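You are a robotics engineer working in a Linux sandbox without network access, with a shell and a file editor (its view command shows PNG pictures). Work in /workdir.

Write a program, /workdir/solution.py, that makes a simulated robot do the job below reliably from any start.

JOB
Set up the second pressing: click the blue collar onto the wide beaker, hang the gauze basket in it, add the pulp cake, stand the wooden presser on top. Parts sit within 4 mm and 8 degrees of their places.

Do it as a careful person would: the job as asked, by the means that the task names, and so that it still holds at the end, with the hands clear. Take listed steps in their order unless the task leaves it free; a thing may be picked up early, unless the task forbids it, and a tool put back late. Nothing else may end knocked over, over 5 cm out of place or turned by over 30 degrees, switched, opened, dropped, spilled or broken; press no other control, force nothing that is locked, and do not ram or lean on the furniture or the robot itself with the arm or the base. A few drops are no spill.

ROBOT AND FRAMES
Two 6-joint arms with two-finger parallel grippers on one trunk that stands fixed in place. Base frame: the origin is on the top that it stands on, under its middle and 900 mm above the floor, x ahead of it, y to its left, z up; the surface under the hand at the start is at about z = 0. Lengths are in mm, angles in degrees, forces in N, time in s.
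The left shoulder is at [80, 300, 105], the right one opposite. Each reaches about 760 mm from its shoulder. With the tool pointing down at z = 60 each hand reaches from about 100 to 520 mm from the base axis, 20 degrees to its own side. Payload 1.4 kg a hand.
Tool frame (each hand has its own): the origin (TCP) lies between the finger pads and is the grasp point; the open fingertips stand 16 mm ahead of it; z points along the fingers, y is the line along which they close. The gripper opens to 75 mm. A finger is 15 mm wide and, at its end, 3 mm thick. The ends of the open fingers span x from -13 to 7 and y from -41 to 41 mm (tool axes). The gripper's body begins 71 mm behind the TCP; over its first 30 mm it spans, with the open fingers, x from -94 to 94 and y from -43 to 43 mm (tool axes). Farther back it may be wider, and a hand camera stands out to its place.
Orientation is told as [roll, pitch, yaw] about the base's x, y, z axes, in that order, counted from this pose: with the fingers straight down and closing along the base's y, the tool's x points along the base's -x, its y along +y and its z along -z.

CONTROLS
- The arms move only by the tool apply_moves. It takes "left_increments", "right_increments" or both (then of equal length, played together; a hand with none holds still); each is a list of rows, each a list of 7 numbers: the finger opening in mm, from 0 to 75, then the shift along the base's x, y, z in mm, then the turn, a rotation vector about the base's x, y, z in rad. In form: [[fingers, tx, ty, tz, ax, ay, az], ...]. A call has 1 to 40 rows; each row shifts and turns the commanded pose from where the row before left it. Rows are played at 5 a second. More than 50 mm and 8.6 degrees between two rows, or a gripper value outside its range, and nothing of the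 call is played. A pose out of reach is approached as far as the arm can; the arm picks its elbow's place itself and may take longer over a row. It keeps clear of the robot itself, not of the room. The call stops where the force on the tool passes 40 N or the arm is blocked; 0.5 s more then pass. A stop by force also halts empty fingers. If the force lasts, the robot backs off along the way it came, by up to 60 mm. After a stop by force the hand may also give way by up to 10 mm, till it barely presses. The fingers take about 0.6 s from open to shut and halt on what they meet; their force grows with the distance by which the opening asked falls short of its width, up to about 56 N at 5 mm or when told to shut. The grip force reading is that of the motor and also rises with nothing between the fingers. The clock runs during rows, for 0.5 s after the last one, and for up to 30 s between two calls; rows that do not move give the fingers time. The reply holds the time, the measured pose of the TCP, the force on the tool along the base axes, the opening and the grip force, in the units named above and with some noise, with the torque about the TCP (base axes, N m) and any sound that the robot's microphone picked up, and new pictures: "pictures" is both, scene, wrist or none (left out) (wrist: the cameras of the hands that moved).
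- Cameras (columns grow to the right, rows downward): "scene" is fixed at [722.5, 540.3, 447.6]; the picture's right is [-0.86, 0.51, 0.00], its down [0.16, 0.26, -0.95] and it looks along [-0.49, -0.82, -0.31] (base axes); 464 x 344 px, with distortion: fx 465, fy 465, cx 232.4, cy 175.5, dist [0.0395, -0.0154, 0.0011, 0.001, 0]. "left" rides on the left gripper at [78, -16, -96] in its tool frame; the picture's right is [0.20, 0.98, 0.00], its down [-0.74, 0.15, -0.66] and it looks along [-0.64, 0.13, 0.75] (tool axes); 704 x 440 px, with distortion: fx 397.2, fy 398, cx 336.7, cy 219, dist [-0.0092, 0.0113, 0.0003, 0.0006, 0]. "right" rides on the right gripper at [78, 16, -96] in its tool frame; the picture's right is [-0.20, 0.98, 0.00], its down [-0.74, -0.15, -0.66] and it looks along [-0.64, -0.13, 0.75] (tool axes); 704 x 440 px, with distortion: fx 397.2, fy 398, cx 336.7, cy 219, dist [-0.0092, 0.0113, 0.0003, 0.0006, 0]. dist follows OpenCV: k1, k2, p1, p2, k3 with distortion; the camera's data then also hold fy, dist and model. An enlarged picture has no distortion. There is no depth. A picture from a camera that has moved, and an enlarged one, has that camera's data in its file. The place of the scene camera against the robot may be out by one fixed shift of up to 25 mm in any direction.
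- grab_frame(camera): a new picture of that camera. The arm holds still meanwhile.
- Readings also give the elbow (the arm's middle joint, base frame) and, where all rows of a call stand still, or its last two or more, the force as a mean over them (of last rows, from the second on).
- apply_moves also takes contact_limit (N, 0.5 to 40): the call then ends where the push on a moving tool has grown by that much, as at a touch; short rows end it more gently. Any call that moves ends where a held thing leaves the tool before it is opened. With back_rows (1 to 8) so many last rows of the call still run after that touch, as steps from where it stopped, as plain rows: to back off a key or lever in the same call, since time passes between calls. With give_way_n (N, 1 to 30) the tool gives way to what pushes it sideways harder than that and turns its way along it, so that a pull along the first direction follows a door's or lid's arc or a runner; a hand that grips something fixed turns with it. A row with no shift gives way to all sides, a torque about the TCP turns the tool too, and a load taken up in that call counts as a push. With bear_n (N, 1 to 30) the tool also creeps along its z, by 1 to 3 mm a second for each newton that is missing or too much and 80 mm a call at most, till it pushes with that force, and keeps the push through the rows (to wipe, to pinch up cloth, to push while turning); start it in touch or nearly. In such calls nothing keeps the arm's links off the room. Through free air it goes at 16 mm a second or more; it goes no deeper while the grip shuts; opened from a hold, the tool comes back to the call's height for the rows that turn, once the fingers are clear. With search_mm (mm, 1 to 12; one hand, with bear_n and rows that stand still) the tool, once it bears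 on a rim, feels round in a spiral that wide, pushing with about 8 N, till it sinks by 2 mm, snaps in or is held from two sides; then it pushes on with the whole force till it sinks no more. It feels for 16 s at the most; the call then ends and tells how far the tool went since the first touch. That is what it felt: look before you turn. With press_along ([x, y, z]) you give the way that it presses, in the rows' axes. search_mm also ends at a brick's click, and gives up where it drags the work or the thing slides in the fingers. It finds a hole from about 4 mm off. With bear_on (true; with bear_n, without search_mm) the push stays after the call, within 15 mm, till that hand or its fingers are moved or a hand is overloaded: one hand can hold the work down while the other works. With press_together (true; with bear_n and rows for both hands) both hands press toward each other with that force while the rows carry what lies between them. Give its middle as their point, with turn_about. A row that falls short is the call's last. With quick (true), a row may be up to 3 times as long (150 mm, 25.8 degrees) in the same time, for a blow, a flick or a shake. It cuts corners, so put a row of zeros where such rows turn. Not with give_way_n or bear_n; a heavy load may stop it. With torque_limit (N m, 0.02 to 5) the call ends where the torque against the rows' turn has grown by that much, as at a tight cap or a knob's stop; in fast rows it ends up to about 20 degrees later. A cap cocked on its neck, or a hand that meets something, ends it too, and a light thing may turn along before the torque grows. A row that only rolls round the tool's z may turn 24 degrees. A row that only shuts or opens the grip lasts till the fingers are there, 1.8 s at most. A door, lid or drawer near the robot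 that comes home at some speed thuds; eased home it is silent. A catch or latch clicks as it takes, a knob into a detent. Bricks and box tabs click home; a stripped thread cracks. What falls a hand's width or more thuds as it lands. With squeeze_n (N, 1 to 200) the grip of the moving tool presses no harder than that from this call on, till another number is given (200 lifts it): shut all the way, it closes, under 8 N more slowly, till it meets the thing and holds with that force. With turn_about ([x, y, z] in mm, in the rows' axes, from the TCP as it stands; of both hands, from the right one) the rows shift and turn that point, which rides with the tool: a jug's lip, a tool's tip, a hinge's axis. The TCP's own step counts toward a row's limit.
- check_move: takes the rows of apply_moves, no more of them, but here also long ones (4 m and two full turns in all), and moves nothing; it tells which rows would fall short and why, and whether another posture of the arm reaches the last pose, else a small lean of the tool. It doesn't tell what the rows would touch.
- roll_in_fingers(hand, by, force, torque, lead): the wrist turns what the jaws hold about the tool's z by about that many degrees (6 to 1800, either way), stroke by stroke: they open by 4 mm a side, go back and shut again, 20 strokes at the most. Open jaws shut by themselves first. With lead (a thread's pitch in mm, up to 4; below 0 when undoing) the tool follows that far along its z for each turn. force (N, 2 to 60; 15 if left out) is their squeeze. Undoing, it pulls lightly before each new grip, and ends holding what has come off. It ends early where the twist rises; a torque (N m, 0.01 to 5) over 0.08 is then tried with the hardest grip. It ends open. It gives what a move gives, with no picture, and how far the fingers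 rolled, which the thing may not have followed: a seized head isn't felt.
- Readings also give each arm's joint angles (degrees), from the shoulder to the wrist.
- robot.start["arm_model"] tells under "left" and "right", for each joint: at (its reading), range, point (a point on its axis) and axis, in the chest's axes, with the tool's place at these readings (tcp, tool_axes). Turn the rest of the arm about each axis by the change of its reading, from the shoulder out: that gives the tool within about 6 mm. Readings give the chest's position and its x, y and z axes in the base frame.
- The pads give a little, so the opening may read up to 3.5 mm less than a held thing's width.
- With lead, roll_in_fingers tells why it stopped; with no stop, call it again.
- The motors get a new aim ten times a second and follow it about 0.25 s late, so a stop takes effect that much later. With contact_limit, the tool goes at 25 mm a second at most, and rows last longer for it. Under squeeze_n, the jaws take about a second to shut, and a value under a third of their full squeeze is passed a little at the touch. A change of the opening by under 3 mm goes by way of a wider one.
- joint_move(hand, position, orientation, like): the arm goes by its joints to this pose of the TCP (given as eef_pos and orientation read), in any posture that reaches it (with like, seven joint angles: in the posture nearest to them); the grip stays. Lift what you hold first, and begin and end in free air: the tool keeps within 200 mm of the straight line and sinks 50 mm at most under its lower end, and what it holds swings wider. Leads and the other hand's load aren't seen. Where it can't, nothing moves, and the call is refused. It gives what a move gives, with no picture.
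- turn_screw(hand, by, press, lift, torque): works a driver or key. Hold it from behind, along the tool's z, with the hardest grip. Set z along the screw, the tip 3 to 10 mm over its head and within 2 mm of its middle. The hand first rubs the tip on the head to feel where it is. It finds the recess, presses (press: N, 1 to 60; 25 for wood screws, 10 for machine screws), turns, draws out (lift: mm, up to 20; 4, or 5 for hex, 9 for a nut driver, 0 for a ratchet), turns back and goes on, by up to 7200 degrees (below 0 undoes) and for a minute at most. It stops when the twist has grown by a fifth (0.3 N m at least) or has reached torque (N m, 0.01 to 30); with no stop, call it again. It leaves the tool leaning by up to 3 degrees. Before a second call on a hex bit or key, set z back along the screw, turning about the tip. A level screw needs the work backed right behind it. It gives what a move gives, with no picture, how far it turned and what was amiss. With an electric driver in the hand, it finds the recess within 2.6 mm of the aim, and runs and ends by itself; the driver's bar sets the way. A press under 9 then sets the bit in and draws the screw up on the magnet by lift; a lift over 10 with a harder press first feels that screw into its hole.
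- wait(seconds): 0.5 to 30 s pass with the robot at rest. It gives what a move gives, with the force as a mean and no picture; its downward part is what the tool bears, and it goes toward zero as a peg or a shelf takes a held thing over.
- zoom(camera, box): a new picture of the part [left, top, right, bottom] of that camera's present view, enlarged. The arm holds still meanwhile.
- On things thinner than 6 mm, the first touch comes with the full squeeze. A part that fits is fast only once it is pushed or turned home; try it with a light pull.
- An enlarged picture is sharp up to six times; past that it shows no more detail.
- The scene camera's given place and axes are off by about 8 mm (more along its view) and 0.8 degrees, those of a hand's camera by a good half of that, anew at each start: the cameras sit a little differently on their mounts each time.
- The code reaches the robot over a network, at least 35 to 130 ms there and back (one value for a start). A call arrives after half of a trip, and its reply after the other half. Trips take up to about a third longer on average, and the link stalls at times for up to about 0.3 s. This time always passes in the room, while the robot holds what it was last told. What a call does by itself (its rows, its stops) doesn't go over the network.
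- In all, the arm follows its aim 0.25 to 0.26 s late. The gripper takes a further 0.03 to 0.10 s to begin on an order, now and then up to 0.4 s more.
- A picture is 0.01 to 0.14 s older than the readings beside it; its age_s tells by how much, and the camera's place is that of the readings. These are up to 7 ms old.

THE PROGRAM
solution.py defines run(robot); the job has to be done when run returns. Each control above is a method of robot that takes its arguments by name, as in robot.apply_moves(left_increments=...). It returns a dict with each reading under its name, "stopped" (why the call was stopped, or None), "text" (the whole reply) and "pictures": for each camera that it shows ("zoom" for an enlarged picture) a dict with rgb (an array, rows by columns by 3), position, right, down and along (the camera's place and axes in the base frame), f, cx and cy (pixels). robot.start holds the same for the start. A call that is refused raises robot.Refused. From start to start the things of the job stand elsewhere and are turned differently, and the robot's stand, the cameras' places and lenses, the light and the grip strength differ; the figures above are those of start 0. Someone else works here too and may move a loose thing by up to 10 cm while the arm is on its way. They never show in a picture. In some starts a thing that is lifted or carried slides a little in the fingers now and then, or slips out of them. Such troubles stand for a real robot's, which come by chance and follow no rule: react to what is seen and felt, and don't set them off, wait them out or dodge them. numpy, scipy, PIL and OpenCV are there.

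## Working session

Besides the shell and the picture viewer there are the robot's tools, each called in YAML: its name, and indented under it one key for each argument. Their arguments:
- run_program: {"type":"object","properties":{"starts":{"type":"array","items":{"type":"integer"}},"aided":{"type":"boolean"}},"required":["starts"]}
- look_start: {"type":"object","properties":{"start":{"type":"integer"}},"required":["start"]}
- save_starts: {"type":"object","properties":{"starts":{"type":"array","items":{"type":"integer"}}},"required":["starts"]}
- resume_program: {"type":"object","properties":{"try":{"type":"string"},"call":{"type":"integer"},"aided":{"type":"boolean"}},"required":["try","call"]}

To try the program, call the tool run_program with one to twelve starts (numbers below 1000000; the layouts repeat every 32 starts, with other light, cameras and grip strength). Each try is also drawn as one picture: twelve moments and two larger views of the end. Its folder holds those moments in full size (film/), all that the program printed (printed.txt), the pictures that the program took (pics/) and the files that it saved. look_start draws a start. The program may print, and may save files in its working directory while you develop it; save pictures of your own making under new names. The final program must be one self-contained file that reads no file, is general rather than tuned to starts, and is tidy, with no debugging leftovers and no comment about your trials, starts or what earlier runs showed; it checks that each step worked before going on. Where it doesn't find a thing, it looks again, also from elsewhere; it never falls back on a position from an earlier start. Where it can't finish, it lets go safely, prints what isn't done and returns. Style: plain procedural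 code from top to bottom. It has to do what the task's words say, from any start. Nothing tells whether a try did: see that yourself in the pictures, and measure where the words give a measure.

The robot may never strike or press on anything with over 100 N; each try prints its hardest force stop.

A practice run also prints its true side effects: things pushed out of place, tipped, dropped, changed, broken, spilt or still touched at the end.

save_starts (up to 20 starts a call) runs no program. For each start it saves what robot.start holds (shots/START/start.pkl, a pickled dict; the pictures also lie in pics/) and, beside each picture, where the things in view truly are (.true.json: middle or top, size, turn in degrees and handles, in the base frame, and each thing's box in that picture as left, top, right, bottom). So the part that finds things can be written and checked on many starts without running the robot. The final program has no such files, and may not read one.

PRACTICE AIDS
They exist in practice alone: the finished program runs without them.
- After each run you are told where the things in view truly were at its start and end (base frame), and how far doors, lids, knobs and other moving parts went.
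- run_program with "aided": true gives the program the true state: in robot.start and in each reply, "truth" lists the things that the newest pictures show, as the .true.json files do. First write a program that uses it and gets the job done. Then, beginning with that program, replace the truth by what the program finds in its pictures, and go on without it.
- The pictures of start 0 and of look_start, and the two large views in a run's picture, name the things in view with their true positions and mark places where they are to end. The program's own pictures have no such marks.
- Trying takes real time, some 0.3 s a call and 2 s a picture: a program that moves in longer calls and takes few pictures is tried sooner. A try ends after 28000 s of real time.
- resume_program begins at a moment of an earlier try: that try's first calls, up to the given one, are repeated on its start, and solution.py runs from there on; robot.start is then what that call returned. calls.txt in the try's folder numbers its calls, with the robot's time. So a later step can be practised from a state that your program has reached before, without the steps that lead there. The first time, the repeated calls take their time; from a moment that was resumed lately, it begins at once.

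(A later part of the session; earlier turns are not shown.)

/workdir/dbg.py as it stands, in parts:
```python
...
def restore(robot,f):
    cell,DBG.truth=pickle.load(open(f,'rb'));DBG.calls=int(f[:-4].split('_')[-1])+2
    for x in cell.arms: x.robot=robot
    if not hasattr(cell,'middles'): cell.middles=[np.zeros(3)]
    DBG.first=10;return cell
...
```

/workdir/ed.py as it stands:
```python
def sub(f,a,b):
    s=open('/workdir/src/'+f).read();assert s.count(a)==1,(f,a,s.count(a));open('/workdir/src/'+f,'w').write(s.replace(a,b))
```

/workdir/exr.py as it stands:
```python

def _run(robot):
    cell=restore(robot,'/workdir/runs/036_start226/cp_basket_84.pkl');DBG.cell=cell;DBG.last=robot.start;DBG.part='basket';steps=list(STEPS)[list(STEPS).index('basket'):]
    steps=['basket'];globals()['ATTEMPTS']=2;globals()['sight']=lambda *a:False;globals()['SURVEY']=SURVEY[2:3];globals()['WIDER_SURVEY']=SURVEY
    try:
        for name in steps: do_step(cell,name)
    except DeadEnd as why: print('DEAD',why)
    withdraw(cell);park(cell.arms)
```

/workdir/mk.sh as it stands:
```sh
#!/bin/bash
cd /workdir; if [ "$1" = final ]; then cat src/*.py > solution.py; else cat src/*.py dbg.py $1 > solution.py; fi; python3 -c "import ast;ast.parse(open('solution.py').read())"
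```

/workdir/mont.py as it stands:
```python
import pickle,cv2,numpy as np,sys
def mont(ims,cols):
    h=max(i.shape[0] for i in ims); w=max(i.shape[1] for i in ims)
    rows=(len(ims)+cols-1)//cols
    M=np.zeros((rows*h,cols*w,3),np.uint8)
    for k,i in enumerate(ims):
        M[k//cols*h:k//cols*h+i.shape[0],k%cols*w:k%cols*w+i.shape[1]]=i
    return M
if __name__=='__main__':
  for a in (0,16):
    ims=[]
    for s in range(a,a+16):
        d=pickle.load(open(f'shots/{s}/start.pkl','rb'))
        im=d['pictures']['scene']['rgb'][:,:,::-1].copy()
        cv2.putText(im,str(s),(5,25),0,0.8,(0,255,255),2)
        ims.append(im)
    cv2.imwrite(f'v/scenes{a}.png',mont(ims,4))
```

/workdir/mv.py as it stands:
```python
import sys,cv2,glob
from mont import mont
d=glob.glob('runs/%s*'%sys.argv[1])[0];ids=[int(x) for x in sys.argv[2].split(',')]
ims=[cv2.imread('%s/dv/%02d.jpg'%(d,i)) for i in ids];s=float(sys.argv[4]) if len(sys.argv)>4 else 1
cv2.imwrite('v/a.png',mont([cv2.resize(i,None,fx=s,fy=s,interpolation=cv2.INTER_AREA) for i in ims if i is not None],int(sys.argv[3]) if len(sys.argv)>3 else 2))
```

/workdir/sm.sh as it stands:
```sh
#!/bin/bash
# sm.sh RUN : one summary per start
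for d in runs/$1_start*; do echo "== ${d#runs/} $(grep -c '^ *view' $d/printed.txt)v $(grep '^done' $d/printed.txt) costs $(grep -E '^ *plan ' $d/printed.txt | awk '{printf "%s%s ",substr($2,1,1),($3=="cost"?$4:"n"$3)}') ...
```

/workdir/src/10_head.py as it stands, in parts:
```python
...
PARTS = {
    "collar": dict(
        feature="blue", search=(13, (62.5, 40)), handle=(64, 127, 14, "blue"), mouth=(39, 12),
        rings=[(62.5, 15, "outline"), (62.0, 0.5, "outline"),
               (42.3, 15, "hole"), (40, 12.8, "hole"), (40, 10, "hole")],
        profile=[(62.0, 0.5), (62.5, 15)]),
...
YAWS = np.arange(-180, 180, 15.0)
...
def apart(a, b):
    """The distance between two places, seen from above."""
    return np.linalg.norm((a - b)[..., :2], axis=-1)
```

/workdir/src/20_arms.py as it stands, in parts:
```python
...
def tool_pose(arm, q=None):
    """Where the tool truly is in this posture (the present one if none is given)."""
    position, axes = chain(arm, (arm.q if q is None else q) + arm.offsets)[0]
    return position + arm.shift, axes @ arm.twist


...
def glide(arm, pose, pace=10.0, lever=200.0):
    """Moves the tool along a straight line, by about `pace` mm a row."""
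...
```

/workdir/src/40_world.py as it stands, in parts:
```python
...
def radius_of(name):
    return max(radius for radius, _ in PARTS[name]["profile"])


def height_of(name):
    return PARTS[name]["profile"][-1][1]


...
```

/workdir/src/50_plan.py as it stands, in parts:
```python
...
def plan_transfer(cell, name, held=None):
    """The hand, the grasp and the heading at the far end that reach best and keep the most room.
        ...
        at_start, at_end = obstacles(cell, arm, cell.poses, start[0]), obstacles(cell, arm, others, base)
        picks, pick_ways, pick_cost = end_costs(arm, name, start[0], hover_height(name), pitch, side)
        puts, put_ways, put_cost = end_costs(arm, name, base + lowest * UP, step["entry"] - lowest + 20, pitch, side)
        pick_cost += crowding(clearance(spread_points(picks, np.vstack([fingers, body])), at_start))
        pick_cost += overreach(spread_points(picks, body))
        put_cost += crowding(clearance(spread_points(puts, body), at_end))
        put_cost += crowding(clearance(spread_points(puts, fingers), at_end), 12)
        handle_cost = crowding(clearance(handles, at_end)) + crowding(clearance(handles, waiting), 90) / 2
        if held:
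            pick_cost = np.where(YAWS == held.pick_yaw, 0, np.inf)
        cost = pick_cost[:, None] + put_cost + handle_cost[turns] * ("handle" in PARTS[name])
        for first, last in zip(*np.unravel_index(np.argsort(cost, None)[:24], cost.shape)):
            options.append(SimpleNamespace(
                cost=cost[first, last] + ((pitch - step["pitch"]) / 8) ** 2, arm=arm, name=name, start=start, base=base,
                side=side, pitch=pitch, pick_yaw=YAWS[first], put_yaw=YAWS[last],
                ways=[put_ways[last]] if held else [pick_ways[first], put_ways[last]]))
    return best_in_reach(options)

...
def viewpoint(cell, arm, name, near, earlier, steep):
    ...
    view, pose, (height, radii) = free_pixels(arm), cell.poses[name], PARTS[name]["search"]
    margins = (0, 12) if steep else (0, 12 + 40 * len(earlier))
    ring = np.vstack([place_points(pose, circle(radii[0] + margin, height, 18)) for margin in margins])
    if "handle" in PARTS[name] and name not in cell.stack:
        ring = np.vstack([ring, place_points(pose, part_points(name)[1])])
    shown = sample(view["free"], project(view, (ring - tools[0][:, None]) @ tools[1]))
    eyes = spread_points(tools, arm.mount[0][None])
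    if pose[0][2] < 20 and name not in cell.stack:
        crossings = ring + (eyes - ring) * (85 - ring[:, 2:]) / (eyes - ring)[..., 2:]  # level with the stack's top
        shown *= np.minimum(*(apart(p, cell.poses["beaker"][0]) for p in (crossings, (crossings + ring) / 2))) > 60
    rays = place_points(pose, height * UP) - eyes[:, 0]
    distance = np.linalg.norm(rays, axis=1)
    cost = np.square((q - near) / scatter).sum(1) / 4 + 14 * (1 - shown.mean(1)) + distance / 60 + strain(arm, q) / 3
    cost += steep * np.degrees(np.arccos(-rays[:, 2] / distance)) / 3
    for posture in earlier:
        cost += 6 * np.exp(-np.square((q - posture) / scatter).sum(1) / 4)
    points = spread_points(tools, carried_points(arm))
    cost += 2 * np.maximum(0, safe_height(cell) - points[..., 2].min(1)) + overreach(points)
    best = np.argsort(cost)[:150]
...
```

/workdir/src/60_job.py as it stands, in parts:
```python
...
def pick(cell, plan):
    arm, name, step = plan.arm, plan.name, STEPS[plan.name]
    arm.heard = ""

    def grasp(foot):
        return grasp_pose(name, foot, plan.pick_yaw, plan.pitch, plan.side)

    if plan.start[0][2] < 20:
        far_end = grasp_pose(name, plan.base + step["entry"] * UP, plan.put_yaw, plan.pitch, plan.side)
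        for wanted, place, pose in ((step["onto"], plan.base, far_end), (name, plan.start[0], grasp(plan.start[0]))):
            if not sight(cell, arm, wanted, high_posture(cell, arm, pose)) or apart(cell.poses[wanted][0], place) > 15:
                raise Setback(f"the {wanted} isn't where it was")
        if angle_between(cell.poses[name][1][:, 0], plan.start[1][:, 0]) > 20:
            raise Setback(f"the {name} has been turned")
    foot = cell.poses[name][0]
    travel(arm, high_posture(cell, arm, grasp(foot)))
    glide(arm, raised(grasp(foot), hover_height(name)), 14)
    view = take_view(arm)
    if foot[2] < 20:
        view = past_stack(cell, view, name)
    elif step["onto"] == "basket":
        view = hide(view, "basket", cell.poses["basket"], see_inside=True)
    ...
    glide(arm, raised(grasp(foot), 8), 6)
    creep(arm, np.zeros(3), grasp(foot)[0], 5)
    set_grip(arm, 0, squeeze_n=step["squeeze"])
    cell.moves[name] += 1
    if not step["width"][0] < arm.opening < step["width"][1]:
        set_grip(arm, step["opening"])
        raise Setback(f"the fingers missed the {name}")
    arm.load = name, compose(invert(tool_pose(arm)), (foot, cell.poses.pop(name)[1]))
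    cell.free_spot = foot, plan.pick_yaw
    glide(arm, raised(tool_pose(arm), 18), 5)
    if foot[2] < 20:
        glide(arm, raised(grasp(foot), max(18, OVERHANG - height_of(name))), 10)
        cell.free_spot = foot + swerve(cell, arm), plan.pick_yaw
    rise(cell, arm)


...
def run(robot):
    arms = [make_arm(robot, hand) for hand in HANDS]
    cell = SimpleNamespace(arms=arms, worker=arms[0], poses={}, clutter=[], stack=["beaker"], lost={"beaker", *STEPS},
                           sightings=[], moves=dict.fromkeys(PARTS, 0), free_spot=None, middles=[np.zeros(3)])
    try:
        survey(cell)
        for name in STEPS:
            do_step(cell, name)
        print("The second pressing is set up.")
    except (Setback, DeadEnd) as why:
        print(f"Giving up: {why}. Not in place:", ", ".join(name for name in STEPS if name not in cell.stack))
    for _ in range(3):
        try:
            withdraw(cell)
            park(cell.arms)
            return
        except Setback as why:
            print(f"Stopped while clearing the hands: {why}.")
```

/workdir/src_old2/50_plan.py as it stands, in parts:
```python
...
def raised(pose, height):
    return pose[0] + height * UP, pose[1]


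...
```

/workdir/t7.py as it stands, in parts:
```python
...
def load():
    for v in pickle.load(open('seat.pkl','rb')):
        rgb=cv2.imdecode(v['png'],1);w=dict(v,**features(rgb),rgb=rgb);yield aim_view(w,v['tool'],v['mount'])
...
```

```bash
cd /workdir && ./sm.sh 042; awk '/do_step cake/{f=1} /do_step presser/{f=0} f' runs/042_start239/printed.txt | grep -v "^ *fit\|^$" | cut -c1-190 | head -90
```

```text
== 042_start239 53v done 1408 cpu 91 MB 351 costs l12.5 r6.8 r10.8 r10.9 r10.9 r10.9 r17.2 ln1.15 r15.3 
Trying the basket again: stopped in row 10 (right hand): the held thing left the tool.
Trying the cake again: the cake isn't where it was.
Trying the cake again: the cake isn't where it was.
Trying the cake again: stopped in row 6 (right hand): the held thing left the tool.
END collar [-0.9 0.5 0. ] t0; basket [2.1 -0.7 0. ] t0; cake [0.8 0.2 0. ] t0; presser [0.8 0.2 0. ] t0;
> do_step cake t 695
  > plan_transfer cake t 707
  plan right cost 10.9 side 1.0 pitch 15.0 pick_yaw 135.0 put_yaw 60.0
  > pick t 710
    > sight basket t 710
      view 29 call 136 tcp [217.7   8.6 144. ] open 74.4 F [-1.7, -4.6, -2.7] 0.1 cake [372. -74.   2.] t0
    > sight cake t 720
      view 30 call 138 tcp [ 395.2 -107.6  163.7] open 74.4 F [-3.4, -1.0, -2.8] 0.0 cake [372. -74.   2.] t0
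      view 31 call 140 tcp [ 402.7 -187.4  165.9] open 74.4 F [4.3, 0.7, 1.9] 0.1 cake [372. -74.   2.] t0
      view 32 call 142 tcp [ 353.6 -165.   172.5] open 74.4 F [2.4, 2.3, 2.8] 0.1 cake [372. -74.   2.] t0
      view 33 call 144 tcp [ 385.9 -172.2  185. ] open 74.4 F [-3.8, 0.6, -2.3] 0.2 cake [372. -74.   2.] t0
    < sight False
Trying the cake again: the cake isn't where it was.
  > find cake t 765
    > sight cake t 779
      view 34 call 147 tcp [324.6 -67.6 150.1] open 74.4 F [-2.8, -4.3, -3.1] 0.0 cake [372. -74.   2.] t0
  > plan_transfer cake t 798
  plan right cost 10.9 side 1.0 pitch 15.0 pick_yaw 135.0 put_yaw 60.0
  > pick t 801
    > sight basket t 801
      view 35 call 150 tcp [218.3   7.9 144.3] open 74.4 F [-0.7, -3.7, -2.0] 0.0 cake [372. -74.   2.] t0
    > sight cake t 813
      view 36 call 152 tcp [ 393.9 -106.2  162.2] open 74.4 F [-2.3, -1.5, -2.2] 0.1 cake [372. -74.   2.] t0
      view 37 call 154 tcp [ 402.2 -188.   165.9] open 74.4 F [3.7, 1.4, 2.4] 0.0 cake [372. -74.   2.] t0
      view 38 call 156 tcp [ 354.  -164.7  172.5] open 74.4 F [2.5, 1.3, 1.6] 0.0 cake [372. -74.   2.] t0
      view 39 call 158 tcp [ 387.2 -172.5  187.9] open 74.4 F [-3.3, 0.4, -2.6] 0.0 cake [372. -74.   2.] t0
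    < sight False
Trying the cake again: the cake isn't where it was.
  > find cake t 854
    > sight cake t 868
      view 40 call 161 tcp [322.3 -66.8 152.1] open 74.4 F [-3.1, -2.7, -2.4] 0.0 cake [372. -74.   2.] t0
  > plan_transfer cake t 887
  plan right cost 10.9 side 1.0 pitch 15.0 pick_yaw 135.0 put_yaw 60.0
  > pick t 890
    > sight basket t 890
      view 41 call 164 tcp [202.5   4.5 162.1] open 74.4 F [-1.9, -4.4, -2.7] 0.1 cake [372. -74.   2.] t0
    > sight cake t 899
      view 42 call 166 tcp [ 394.3 -107.5  161.1] open 74.4 F [-1.7, -0.7, 0.4] 0.1 cake [372. -74.   2.] t0
    REBASE [2.2 0.6 5.5]
    view 43 call 169 tcp [373.1 -72.1  58.7] open 74.4 F [0.5, 0.0, 2.1] 0.0 cake [372. -74.   2.] t0
          H 175 rel [140.8 -87.8 -33. ] t 396.8 z 38 inhand [ 2.8 -2.   8.8] tilt 1 open 50.6
          H 176 rel [131.8 -87.8 -47. ] t 399.4 z 87 inhand [11.8  7.2 71.5] tilt 0 open 32.3
    STOPPED 176 stopped in row 6 (right hand): the held thing left the tool; the commanded pose is now the measured one [0.4, 0.3, -0.3]
Trying the cake again: stopped in row 6 (right hand): the held thing left the tool; the commanded pose is now the measured one.
          H 177 rel [131.8 -87.8 -47. ] t 402.9 z 87 inhand [10.2  7.4 72.2] tilt 0 open 0.0
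  > find cake t 960
    > sight cake t 973
      view 44 call 181 tcp [318.8 -69.7 152. ] open 0.0 F [-3.9, -3.3, -3.1] 6.5 cake [362. -73.   2.] t0
  > plan_transfer cake t 991
  plan right cost 17.2 side 1.0 pitch 22.0 pick_yaw 135.0 put_yaw 60.0
  > pick t 994
    > sight basket t 994
      view 45 call 184 tcp [200.2  -5.2 149.1] open 74.7 F [0.2, -3.2, -1.1] 0.2 cake [362. -73.   2.] t0
    > sight cake t 1004
      view 46 call 186 tcp [ 385.9 -110.2  157.1] open 74.7 F [-4.0, -2.3, -3.2] 0.0 cake [362. -73.   2.] t0
    REBASE [0.7 1.5 3.9]
    view 47 call 189 tcp [364.5 -73.7  59.4] open 74.7 F [-0.2, -0.1, 1.6] 0.2 cake [362. -73.   2.] t0
          H 195 rel [130.8 -88.8 -35. ] t 449.2 z 38 inhand [ 1.7 -2.7 10.2] tilt 1 open 50.3
          H 196 rel [132.8 -85.8   7. ] t 451.0 z 86 inhand [ 4.6 -2.2 15.9] tilt 2 open 50.0
    REBASE [-0.4 -1.  -6.7]
          H 197 rel [133.8 -85.8  70. ] t 453.0 z 150 inhand [ 3.8 -0.9 15.2] tilt 4 open 50.0
  > put t 1058
          H 198 rel [-0.2 -1.8 73. ] t 458.6 z 155 inhand [ 3.7  0.5 18.5] tilt 2 open 50.0
            H 199 rel [-2.2  0.2 71. ] t 459.6 z 154 inhand [ 4.2  0.4 19.4] tilt 3 open 50.0
            H 200 rel [-2.2  1.2 71. ] t 460.4 z 154 inhand [ 3.5  0.5 18.7] tilt 3 open 50.0
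      view 48 call 200 tcp [226.6  12.4 153.6] open 50.0 F [2.3, 3.4, 2.1] 14.1 cake [228.  16. 120.] t3
            H 201 rel [-0.2  1.2 66. ] t 461.6 z 148 inhand [ 3.8  0.4 18.2] tilt 3 open 50.0
            H 202 rel [ 0.8  1.2 66. ] t 462.4 z 148 inhand [ 3.8 -0.6 18.3] tilt 3 open 50.0
      view 49 call 202 tcp [228.6  13.5 148.4] open 50.0 F [0.2, -0.1, 2.3] 13.3 cake [231.  16. 115.] t3
    LINE cake True err [ 0.1 -2.3  3.1] pre [-0.7 -1.5  2.4]
            H 203 rel [-1.2  3.2 61. ] t 463.7 z 143 inhand [ 4.1  0.6 19.1] tilt 2 open 50.0
            H 204 rel [-1.2  2.2 55. ] t 464.7 z 137 inhand [ 3.8  0.2 18.8] tilt 2 open 50.0
            H 205 rel [-1.2  4.2 52. ] t 465.7 z 135 inhand [ 3.9  0.6 18.7] tilt 2 open 50.0
            H 206 rel [-1.2  2.2 45. ] t 466.8 z 127 inhand [ 4.1  0.2 18.9] tilt 2 open 50.0
            H 207 rel [-0.2  3.2 43. ] t 467.8 z 125 inhand [ 3.9 -0.6 18.6] tilt 3 open 50.0
            H 208 rel [-0.2  3.2 37. ] t 468.8 z 119 inhand [ 3.2 -0.5 18.4] tilt 3 open 50.0
            H 209 rel [-0.2  3.2 35. ] t 469.8 z 117 inhand [ 4.2 -0.3 18.6] tilt 3 open 50.0
            H 210 rel [-1.2  2.2 30. ] t 470.8 z 112 inhand [ 3.8  0.2 19.2] tilt 2 open 50.0
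            H 211 rel [-0.2  2.2 26. ] t 471.8 z 109 inhand [ 3.2 -1.3 18.7] tilt 3 open 50.0
            H 212 rel [-0.2  3.2 26. ] t 472.8 z 108 inhand [ 4.  -0.3 18.1] tilt 3 open 50.0
            H 213 rel [-0.2  2.2 25. ] t 473.8 z 107 inhand [ 4.  -0.7 18.7] tilt 3 open 50.0
      relax [ 5.8 -3.6  0.1] F [0.8, 3.4, 1.1]
            H 214 rel [-0.2  2.2 24. ] t 474.8 z 107 inhand [ 4.5 -1.4 19.3] tilt 3 open 50.0
    LOWER cake True rel [-0.2  2.2 24. ] est [-0.6  0.4 27.3]
          H 215 rel [1.8 4.2 0. ] t 476.0 z 107 inhand [11.2 -0.7 43.6] tilt 0 open 55.4
  > in_place cake t 1111
      view 50 call 219 tcp [200.1  46.8 172.4] open 0.0 F [-1.5, -2.4, -1.3] 33.7 cake [232.  19.  49.] t0
    SEAT cake [ 2.9  4.6 -0.6 -0.  -0. ] true [1.8 4.2 0. ] 0
      view 51 call 221 tcp [266.3  32.1 202.2] open 0.0 F [0.4, 0.9, -0.6] 34.3 cake [232.  19.  49.] t0
    SEAT cake [ 3.3  3.9 -0.9 -0.   0. ] true [1.8 4.2 0. ] 0
```

```bash
cd /workdir && awk '/do_step cake/{f=1} /view 35/{f=0} f' runs/042_start239/printed.txt | cut -c1-190 | head -60; python3 mv.py 042_start239 30,31,32,33,34,42 3 0.85; cat lib.py
```

```text
> do_step cake t 695
  > plan_transfer cake t 707
  plan right cost 10.9 side 1.0 pitch 15.0 pick_yaw 135.0 put_yaw 60.0
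  > pick t 710
    > sight basket t 710
      view 29 call 136 tcp [217.7   8.6 144. ] open 74.4 F [-1.7, -4.6, -2.7] 0.1 cake [372. -74.   2.] t0
        fit basket seen 0.93 sup 0.79 [229.8  13.5  43.4] tilt [-0.7 -0.6] moved [ 1.7  0.7 -1.6] err [-0.5 -1.4 -1.6]
        fit basket seen 0.94 sup 0.8 [229.1  13.1  43.6] tilt [0.4 0. ] moved [-0.3 -1.  -1.4] err [-1.1 -1.8 -1.4]
    > sight cake t 720
      view 30 call 138 tcp [ 395.2 -107.6  163.7] open 74.4 F [-3.4, -1.0, -2.8] 0.0 cake [372. -74.   2.] t0
      view 31 call 140 tcp [ 402.7 -187.4  165.9] open 74.4 F [4.3, 0.7, 1.9] 0.1 cake [372. -74.   2.] t0
      view 32 call 142 tcp [ 353.6 -165.   172.5] open 74.4 F [2.4, 2.3, 2.8] 0.1 cake [372. -74.   2.] t0
        fit cake seen 0.7 sup 0.78 [ 346.  -191.    12.4] tilt [0.1 0. ] moved [ 2.2 -4.9  0.8] err [ -26.  -117.    10.4]
      view 33 call 144 tcp [ 385.9 -172.2  185. ] open 74.4 F [-3.8, 0.6, -2.3] 0.2 cake [372. -74.   2.] t0
    < sight False
Trying the cake again: the cake isn't where it was.
  > find cake t 765
    > sight cake t 779
      view 34 call 147 tcp [324.6 -67.6 150.1] open 74.4 F [-2.8, -4.3, -3.1] 0.0 cake [372. -74.   2.] t0
        fit cake seen 1.0 sup 0.94 [374.  -73.9  -0.9] tilt [ 0.2 -0.2] moved [ 0.7 -0.2 -0.9] err [ 2.   0.1 -2.9]
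        fit cake seen 1.0 sup 0.87 [372.4 -74.4   1.3] tilt [ 0.2 -0. ] moved [ 2.2  0.2 -3.7] err [ 0.4 -0.4 -0.7]
        fit cake seen 1.0 sup 0.94 [374.  -73.9  -0.9] tilt [ 0.2 -0.2] moved [ 0.1  0.1 -0.9] err [ 2.   0.1 -2.9]
  > plan_transfer cake t 798
  plan right cost 10.9 side 1.0 pitch 15.0 pick_yaw 135.0 put_yaw 60.0
  > pick t 801
    > sight basket t 801
import pickle,glob,sys,time
exec(''.join(open(f).read() for f in sorted(glob.glob('/workdir/src/*.py'))))
np.set_printoptions(precision=1,suppress=True,linewidth=190)
NAMES={'collar':'blue collar','beaker':'wide steel beaker','basket':'gauze basket','cake':'pulp cake','presser':'wooden presser','tumbler':'steel tumbler'}
def truepose(t,n):
    o={'collar':32.5,'basket':35.5}.get(n,0);c=np.array(t['centre'],float)-o*direction(np.array(t['yaw'],float));c[2]=t['foot_top_z'][0];return c,about_z(t['yaw'])
def arms_of(s):
    st=pickle.load(open('/workdir/shots/%d/start.pkl'%(s%32),'rb'));r=SimpleNamespace(start=st)
    return {h:make_arm(r,h) for h in HANDS}
def views_of(d):
    V=pickle.load(open(d+'/views.pkl','rb'));A=arms_of(int(d.split('start')[-1]));M={v['hand']:v['mount'] for v in V}
    for h in M: A[h].mount=M[h]
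    out=[]
    for v in V:
        rgb=cv2.imdecode(v['png'],1);w=dict(v,**features(rgb),rgb=rgb,arm=A[v['hand']]);A[v['hand']].lens=v['lens'];del w['png']
        out.append(aim_view(w,v['tool'],M[v['hand']]))
    return out,A
def show(v,fits,col=(0,255,0)):
    im=(255*(v['rgb'][:,:,::-1]/255)**.75*(0.75+.25*v['free'][...,None])).astype(np.uint8).copy()
    for f in fits:
        pts,_,_=visible_rings(v,f['name'],f['pose']);u=project(v,place_points(f['pose'],pts))
        for x in u[::2]: cv2.circle(im,(int(x[0]*8),int(x[1]*8)),6,f.get('col',col),-1,cv2.LINE_AA,3)
    cv2.putText(im,str(v['id']),(5,25),0,.8,(0,255,255),2);return im
```

View /workdir/v/a.png

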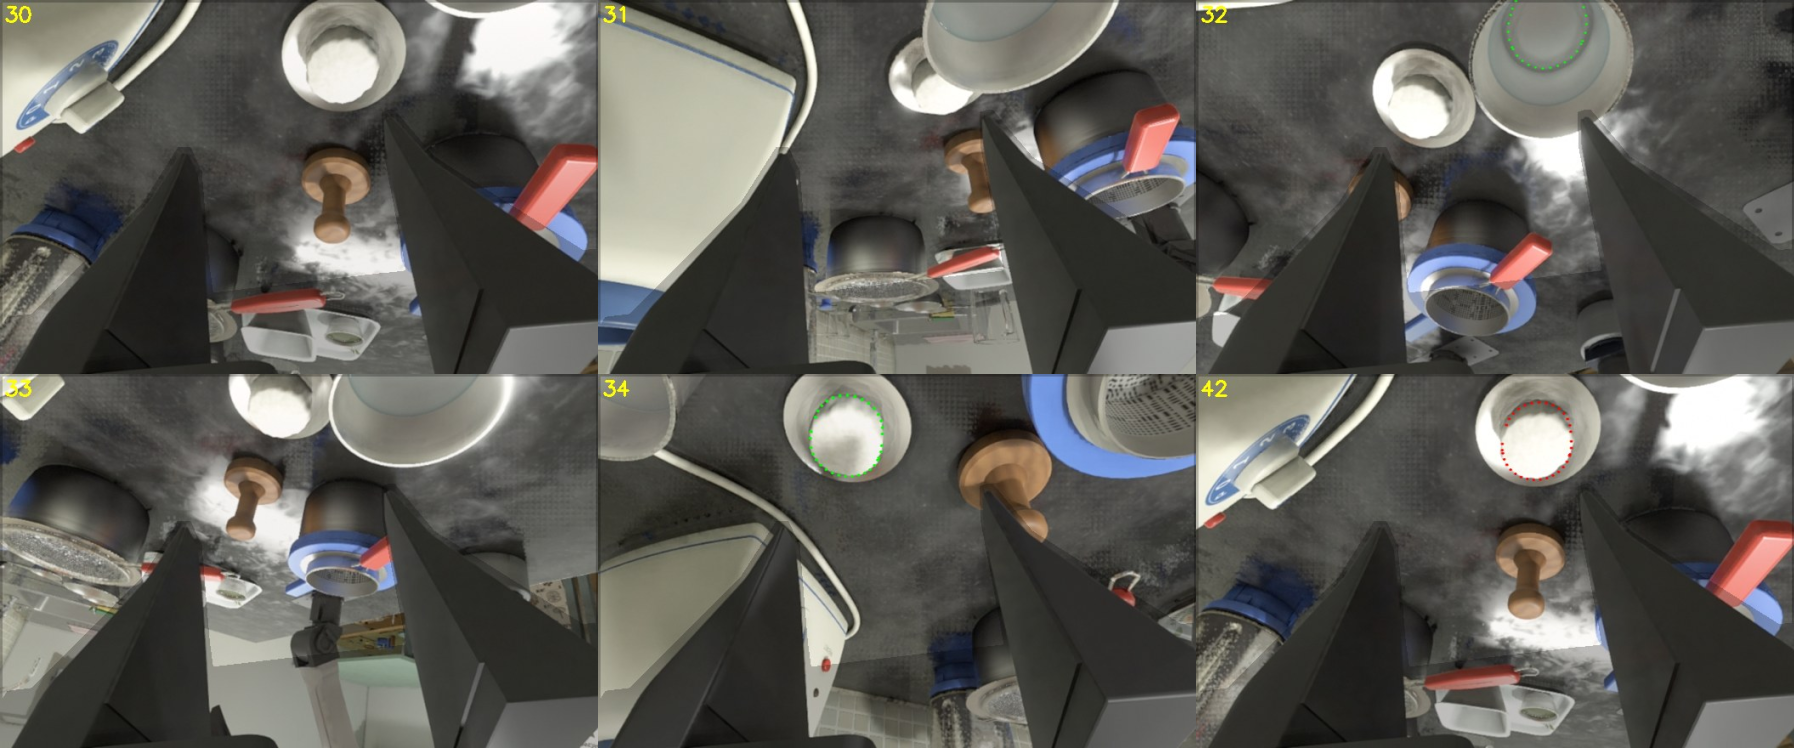

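```bash
cd /workdir && python3 - <<'E'
from ed import sub
sub('50_plan.py','''        if held:
            pick_cost = np.where''','''        for earlier in cell.fruitless:  # a part that is lost in glare from one side may show from another
            for cost, yaw in ((pick_cost, earlier.pick_yaw), (put_cost, earlier.put_yaw)):
                cost += 4 * (earlier.arm is arm) * np.exp(4 * np.cos(np.radians(YAWS - yaw)) - 4)
        if held:
            pick_cost = np.where''')
sub('50_plan.py','''        crossings = ring + (eyes - ring) * (85 - ring[:, 2:]) / (eyes - ring)[..., 2:]  # level with the stack's top
        shown *= np.minimum(*(apart(p, cell.poses["beaker"][0]) for p in (crossings, (crossings + ring) / 2))) > 60
''','''        slants = (eyes - ring) / (eyes - ring)[..., 2:]
        for tall, (place, _) in [("beaker", cell.poses["beaker"]), *cell.clutter]:
            for share in (0.5, 1):
                shown *= apart(ring + share * (height_of(tall) + 5 - ring[:, 2:]) * slants, place) > radius_of(tall) + 4
''')
sub('60_job.py','''    arm.heard = ""

    def grasp''','''    arm.heard = ""
    cell.fruitless.append(plan)  # until the fingers have got hold of the part

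    def grasp''')
sub('60_job.py','''    cell.free_spot = foot, plan.pick_yaw
    glide(arm, raised(tool_pose(arm), 18), 5)''','''    cell.free_spot, cell.fruitless = (foot, plan.pick_yaw), []
    glide(arm, raised(tool_pose(arm), 18), 5)''')
sub('60_job.py','''f"the {name} has been turned"''','''f"the {name}'s handle points another way"''')
sub('60_job.py','''sightings=[], moves=dict.fromkeys(PARTS, 0), free_spot=None, middles=[np.zeros(3)])''','''sightings=[], moves=dict.fromkeys(PARTS, 0), free_spot=None, fruitless=[],
                           middles=[np.zeros(3)])''')
E
sed -i "s/    if not hasattr(cell,'middles'): cell.middles=\[np.zeros(3)\]/&\n    if not hasattr(cell,'fruitless'): cell.fruitless=[]/" dbg.py
awk 'length>120 {print FILENAME": "FNR": "length}' src/*.py; ./mk.sh; cat res.py; ls runs/042_start239/*.pkl; grep -h "Trying" runs/03[0-9]_*/printed.txt runs/04*/printed.txt | grep -v "test drop" | sed 's/in row [0-9]* ([a-z]* hand)//; s/; the commanded.*//' | sort | uniq -c | sort -rn
```

```text
"""res.py RUN CPNAME [extra code] : builds solution.py to go on from that checkpoint; prints the call number"""
import sys,glob,os
d=glob.glob('runs/%s*'%sys.argv[1])[0];cp=sys.argv[2];n=int(cp.split('_')[-1]);part=cp.split('_')[0]
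L=[l.split() for l in open(d+'/calls.txt') if 'apply_moves' in l]
extra=sys.argv[3] if len(sys.argv)>3 else ''
open('exr.py','w').write(f'''
def _run(robot):
    cell=restore(robot,'/workdir/{d}/cp_{cp}.pkl');DBG.cell=cell;DBG.last=robot.start;DBG.part='{part}';steps=list(STEPS)[list(STEPS).index('{part}'):]
    {extra}
    try:
        for name in steps: do_step(cell,name)
    except DeadEnd as why: print('DEAD',why)
    withdraw(cell);park(cell.arms)
''')
os.system('./mk.sh exr.py');print(os.path.basename(d),'call',L[n-1][0])
runs/042_start239/cp_basket_130.pkl
runs/042_start239/cp_basket_64.pkl
runs/042_start239/cp_basket_81.pkl
runs/042_start239/cp_cake_132.pkl
runs/042_start239/cp_cake_144.pkl
runs/042_start239/cp_cake_158.pkl
runs/042_start239/cp_cake_176.pkl
runs/042_start239/cp_cake_217.pkl
runs/042_start239/cp_cake_247.pkl
runs/042_start239/cp_collar_24.pkl
runs/042_start239/cp_collar_62.pkl
runs/042_start239/cp_presser_254.pkl
runs/042_start239/cp_presser_293.pkl
runs/042_start239/cp_presser_295.pkl
runs/042_start239/views.pkl
      8 Trying the collar again: the collar isn't under the hand.
      8 Trying the basket again: the collar isn't where it was.
      5 Trying the collar again: stopped : the held thing left the tool
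      5 Trying the basket again: stopped : the held thing left the tool
      4 Trying the cake again: stopped : the held thing left the tool
      4 Trying the basket again: it had fallen over.
      3 Trying the basket again: the basket isn't under the hand.
      3 Trying the basket again: the basket has been turned.
      2 Trying the collar again: the collar has been turned.
      2 Trying the cake again: the cake isn't where it was.
      1 Trying the collar again: the fingers missed the collar.
      1 Trying the collar again: the beaker isn't where it was.
      1 Trying the basket again: the fingers missed the basket.
```

```bash
cd /workdir && grep -c "the collar isn't where it was\|the beaker isn't where" runs/03[0-9]_*/printed.txt runs/04*/printed.txt | grep -v ":0"; python3 res.py 042_start239 cake_132
```

```text
runs/034_start198/printed.txt:7
runs/039_start226/printed.txt:1
runs/040_start237/printed.txt:1
042_start239 call 150
```

resume_program:
  try: "042_start239"
  call: 150
  aided: true

```text
start 239: the program ran to its end; ended at 484 s after 126 calls; force stops 0; side effects: none; picture: runs/043_start239/film.png
truly, at the start (base frame, mm): wide steel beaker middle [228.0, 15.0, 40.0], turned -90.0 degrees; gauze basket middle [118.0, -148.0, 30.0], turned -39.0 degrees; pulp cake middle [372.0, -74.0, 15.0], turned -94.0 degrees; wooden presser middle [345.0, 45.0, 39.0], turned -90.0 degrees; blue collar middle [302.0, 183.0, 8.0], turned 180.0 degrees; strainer middle [447.0, 206.0, 76.0], turned -139.0 degrees; coconut pulp middle [513.0, 259.0, 67.0]; steel tumbler middle [344.0, -187.0, 53.0], turned -90.0 degrees; steel pot middle [513.0, 261.0, 50.0], turned -90.0 degrees; mixer cord middle [497.0, -223.0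, 18.0]; square bowl middle [341.0, 417.0, 32.0], turned -78.0 degrees; kitchen scale tare button middle [545.0, -364.0, 19.0], slid to -0.0 (shut 0.0, open 2.0); garlic bowl middle [220.0, -330.0, 12.0], turned -90.0 degrees; chilli paste bowl middle [235.0, 397.0, 18.0], turned -90.0 degrees; square plate middle [296.0, 456.0, 8.0], turned -85.0 degrees; steel saucer middle [372.0, -74.0, 4.0], turned -94.0 degrees
truly, at the end (base frame, mm): wide steel beaker middle [229.0, 15.0, 40.0], turned -91.0 degrees; gauze basket middle [237.0, -20.0, 75.0], turned -78.0 degrees; wooden presser middle [231.0, 15.0, 114.0], turned -135.0 degrees; blue collar middle [227.0, 48.0, 78.0], turned 92.0 degrees; garlic bowl middle [220.0, -330.0, 12.0], turned -90.0 degrees; steel tumbler middle [344.0, -187.0, 53.0], turned -90.0 degrees; chilli paste bowl middle [235.0, 397.0, 18.0], turned -90.0 degrees; mixer plug middle [260.0, -573.0, 210.0], turned -180.0 degrees; square bowl middle [341.0, 417.0, 32.0], turned -78.0 degrees; strainer middle [447.0, 206.0, 76.0], turned -139.0 degrees; square plate middle [296.0, 456.0, 8.0], turned -85.0 degrees; coconut pulp middle [513.0, 259.0, 67.0]; steel pot middle [513.0, 261.0, 50.0], turned -90.0 degrees; mixer cord middle [497.0, -223.0, 18.0]; steel saucer middle [372.0, -74.0, 4.0], turned -94.0 degrees; kitchen scale tare button middle [545.0, -364.0, 19.0], slid to -0.0 (shut 0.0, open 2.0)
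truly, parts that move: kitchen scale tare button slides from 0 (shut) to 2 (open) mm: -0 at the start, -0 to -0 on the way, -0 at the end; mixer reset button slides from 0 (shut) to 3 (open) mm: -0 at the start, -0 to -0 on the way, -0 at the end; socket switch turns from -8 (shut) to 8 (open) degrees: 8 at the start, 8 to 8 on the way, 8 at the end; mixer speed dial turns from 0 (shut) to 105 (open) degrees: -0 at the start, -0 to -0 on the way, -0 at the end
```

```bash
cd /workdir && ./sm.sh 043; grep -v "^ *[HWT] \|^$" runs/043_start239/printed.txt | cut -c1-170 | head -50; awk '/do_step basket/{f=1} /do_step cake/{f=0} f' runs/042_start239/printed.txt | grep " H \|STOPPED" | cut -c1-150 | head -8
```

```text
== 043_start239 20v done 977 cpu 16 MB 180 costs r10.9 r11.1 r15.2 
Trying the cake again: stopped in row 6 (right hand): the held thing left the tool.
END collar [-0.9 0.5 0. ] t0; basket [1.5 -0.8 0. ] t0; cake [1.4 0.3 0. ] t0; presser [1.4 0.3 0. ] t0;
> do_step cake t 574
  > plan_transfer cake t 585
  plan right cost 10.9 side 1.0 pitch 15.0 pick_yaw 135.0 put_yaw 60.0
  > pick t 587
    > sight basket t 587
      view 10 call 136 tcp [215.7  10.6 144.6] open 74.8 F [-1.1, -3.8, -1.5] 0.0 cake [372. -74.   2.] t0
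        fit basket seen 0.89 sup 0.78 [230.5  13.4  43.8] tilt [-0.8 -0.7] moved [ 1.5  0.6 -1.2] err [ 0.2 -1.5 -1.2]
        fit basket seen 0.9 sup 0.79 [229.7  12.8  44.1] tilt [ 0.3 -0. ] moved [ 0.3 -1.2 -0.9] err [-0.5 -2.  -0.9]
    > sight cake t 597
      view 11 call 138 tcp [ 397.9 -109.2  160.8] open 74.8 F [-2.2, -1.3, -1.6] 0.1 cake [372. -74.   2.] t0
      view 12 call 140 tcp [ 412.5 -210.1  178.4] open 74.8 F [3.3, 2.0, 2.5] 0.0 cake [372. -74.   2.] t0
      view 13 call 142 tcp [ 354.9 -166.7  172.7] open 74.8 F [2.5, 1.1, 2.7] 0.0 cake [372. -74.   2.] t0
        fit cake seen 0.32 sup 0.86 [337.4  42.8 -12.7] tilt [0.1 0. ] moved [0.2 5.7 0.2] err [-34.6 116.8 -14.7]
        fit cake seen 0.3 sup 0.8 [340.9  31.1   0.1] tilt [0.1 0.1] moved [1.  7.2 0.1] err [-31.1 105.1  -1.9]
      view 14 call 144 tcp [ 347.6 -107.6  181.6] open 74.8 F [-4.5, -1.8, -4.7] 0.1 cake [372. -74.   2.] t0
        fit cake seen 0.72 sup 0.77 [371.4 -73.6  -1.4] tilt [ 0.1 -0.2] moved [ 0.5 -0.3 -1.4] err [-0.6  0.4 -3.4]
        fit cake seen 0.72 sup 0.77 [371.4 -73.6  -1.4] tilt [ 0.1 -0.2] moved [-2.4  0.4 -1.4] err [-0.6  0.4 -3.4]
    view 15 call 147 tcp [375.2 -72.7  58. ] open 74.8 F [-0.8, -0.1, 1.3] 0.1 cake [372. -74.   2.] t0
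      fit cake seen 1.0 sup 0.71 [368.7 -72.1  -1.3] tilt [-0.1  0.2] moved [-2.8  1.5 -1.3] err [-3.3  1.9 -3.3]
      fit cake seen 1.0 sup 0.71 [368.7 -72.1  -1.3] tilt [-0.1  0.2] moved [-2.8  1.5 -1.3] err [-3.3  1.9 -3.3]
      fit cake seen 1.0 sup 0.71 [368.7 -72.1  -1.3] tilt [-0.1  0.2] moved [-2.8  1.5 -1.3] err [-3.3  1.9 -3.3]
    STOPPED 154 stopped in row 6 (right hand): the held thing left the tool; the commanded pose is now the measured one [0.1, -0.8, -0.4]
Trying the cake again: stopped in row 6 (right hand): the held thing left the tool; the commanded pose is now the measured one.
  > find cake t 691
    > sight cake t 705
      view 16 call 159 tcp [320.8 -65.3 152.4] open 0.0 F [-2.3, -3.3, -2.0] 22.6 cake [376. -70.   2.] t0
        fit cake seen 1.0 sup 0.9 [377.9 -69.7  -1.6] tilt [ 0.1 -0.4] moved [ 1.1  0.7 -1.6] err [ 1.9  0.3 -3.6]
        fit cake seen 1.0 sup 0.91 [377.9 -69.7  -1.6] tilt [ 0.1 -0.4] moved [ 7.1  0.9 -1.6] err [ 1.9  0.3 -3.6]
  > plan_transfer cake t 722
  plan right cost 11.1 side 1.0 pitch 8.0 pick_yaw 15.0 put_yaw 60.0
  > pick t 724
    > sight basket t 724
      view 17 call 162 tcp [208.4 -19.6 178.3] open 74.8 F [-1.2, -3.3, -2.3] 0.2 cake [376. -70.   2.] t0
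        fit basket seen 1.0 sup 0.91 [229.7  12.5  43.7] tilt [0.4 0.1] moved [-0.4  0.1 -1.3] err [-0.5 -2.4 -1.3]
        fit basket seen 1.0 sup 0.91 [229.7  12.5  43.7] tilt [0.4 0.1] moved [ 0.  -0.4 -1.3] err [-0.5 -2.4 -1.3]
    > sight cake t 733
      view 18 call 164 tcp [330.1 -43.2 166.4] open 74.8 F [-4.4, -3.5, -3.8] 0.1 cake [376. -70.   2.] t0
        fit cake seen 1.0 sup 0.79 [377.1 -70.   -0.3] tilt [ 0.1 -0.1] moved [ 1.3 -0.8 -0.3] err [ 1.1 -0.  -2.3]
        fit cake seen 1.0 sup 0.74 [375.1 -69.8   5.3] tilt [-0.1  0.1] moved [ 2.6 -0.9 -0.1] err [-0.9  0.2  3.3]
        fit cake seen 1.0 sup 0.79 [377.1 -70.   -0.4] tilt [ 0.1 -0.1] moved [-0.8 -0.3 -0.4] err [ 1.1 -0.  -2.4]
    view 19 call 167 tcp [374.5 -71.4  53. ] open 74.8 F [1.9, 0.5, 1.8] 0.0 cake [376. -70.   2.] t0
      fit cake seen 1.0 sup 0.84 [375.1 -69.5  -0.1] tilt [ 0.1 -0. ] moved [-2.   0.5 -0.1] err [-0.9  0.5 -2.1]
    REBASE [-0.1 -0.9 -4.9]
  > put t 778
      view 20 call 179 tcp [229.4  12.3 151.8] open 51.0 F [-1.8, -3.7, -3.5] 12.3 cake [229.  12. 124.] t1
        fit cake seen 0.8 sup 0.75 [229.5  11.4 124.9] tilt [0.4 0. ] moved [-0.2  0.  -1.2] err [ 0.5 -0.6  0.9]
        fit cake seen 0.79 sup 0.74 [229.5  11.4 124.9] tilt [ 0.4 -0.1] moved [-0.2 -0.  -1.2] err [ 0.5 -0.6  0.9]
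        fit cake seen 0.8 sup 0.75 [229.4  11.3 124.9] tilt [ 0.4 -0.1] moved [-0.2 -0.  -1.1] err [ 0.4 -0.7  0.9]
        fit basket seen 0.62 sup 0.82 [230.1  14.   44.2] tilt [ 0.1 -0.1] moved [ 0.3  1.5 -0.8] err [-0.1 -0.9 -0.8]
      view 21 call 181 tcp [229.5  16.9 148.1] open 51.0 F [0.8, -0.4, 2.0] 12.2 cake [229.  17. 120.] t1
          H 79 rel [-139.3 -140.7  -27. ] t 179.2 z 82 inhand [37.1 50.7 20.7] tilt 2 open 3.8
          H 80 rel [-138.7 -138.2  -17. ] t 180.2 z 92 inhand [37.4 50.6 20.2] tilt 1 open 3.8
          H 81 rel [-139.9  -90.9  -45. ] t 182.8 z 188 inhand [ 69.6 -11.8 144.6] tilt 0 open 0.0
    STOPPED 81 stopped in row 10 (right hand): the held thing left the tool; the commanded pose is now the measured one [-0.3, 1.1, 1.3]
          H 82 rel [-139.9  -90.9  -45. ] t 186.4 z 188 inhand [ 69.9 -12.3 144.8] tilt 0 open 0.0
          H 105 rel [-140.   -92.3  -31. ] t 248.4 z 80 inhand [26.6  5.6 24.8] tilt 2 open 3.1
          H 106 rel [-139.   -89.3  -18. ] t 249.6 z 93 inhand [27.2  6.5 25.2] tilt 2 open 3.1
            H 107 rel [-144.1  -97.7  -17. ] t 251.0 z 93 inhand [26.8  5.6 25. ] tilt 2 open 3.1
```

```bash
cd /workdir && cat > t_fr.py <<'E'
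exec(open('lib.py').read())
can_reach=lambda arm,p: True
for f,name in [('runs/042_start239/cp_cake_132.pkl','cake'),('runs/042_start239/cp_collar_24.pkl','collar'),('runs/042_start239/cp_basket_64.pkl','basket'),('runs/042_start239/cp_presser_254.pkl','presser')]:
    cell,_=pickle.load(open(f,'rb'));cell.fruitless=[]
    for k in range(6):
        p=plan_transfer(cell,name);print(name,k,p.arm.hand,round(p.cost,1),p.side,p.pitch,p.pick_yaw,p.put_yaw);cell.fruitless.append(p)
E
python3 t_fr.py
```

```text
cake 0 right 10.9 1 15 135.0 60.0
cake 1 right 17.1 1 8 15.0 105.0
cake 2 left 19.8 1 22 -120.0 -60.0
cake 3 right 20.2 1 15 135.0 60.0
cake 4 left 24.0 1 8 15.0 -105.0
cake 5 right 24.3 1 0 15.0 150.0
collar 0 left 12.5 1 0 60.0 -30.0
collar 1 left 18.9 1 15 30.0 -60.0
collar 2 left 21.9 1 0 60.0 15.0
collar 3 left 27.4 -1 8 -120.0 -150.0
collar 4 left 29.5 1 15 30.0 0.0
collar 5 left 33.3 1 8 15.0 -90.0
basket 0 right 6.8 -1 22 165.0 60.0
basket 1 right 13.4 -1 8 105.0 15.0
basket 2 right 14.4 -1 22 165.0 105.0
basket 3 right 21.5 -1 22 165.0 0.0
basket 4 left 22.0 1 8 -45.0 -75.0
basket 5 right 24.3 -1 8 105.0 45.0
presser 0 right 15.3 1 15 105.0 60.0
presser 1 left 18.6 1 8 -30.0 -60.0
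presser 2 right 21.4 1 15 105.0 105.0
presser 3 right 26.0 1 15 105.0 15.0
presser 4 left 26.1 1 8 -30.0 -30.0
presser 5 left 30.8 1 8 -30.0 -90.0
```

```bash
cd /workdir && ./mk.sh
```

```text
(no output)
```

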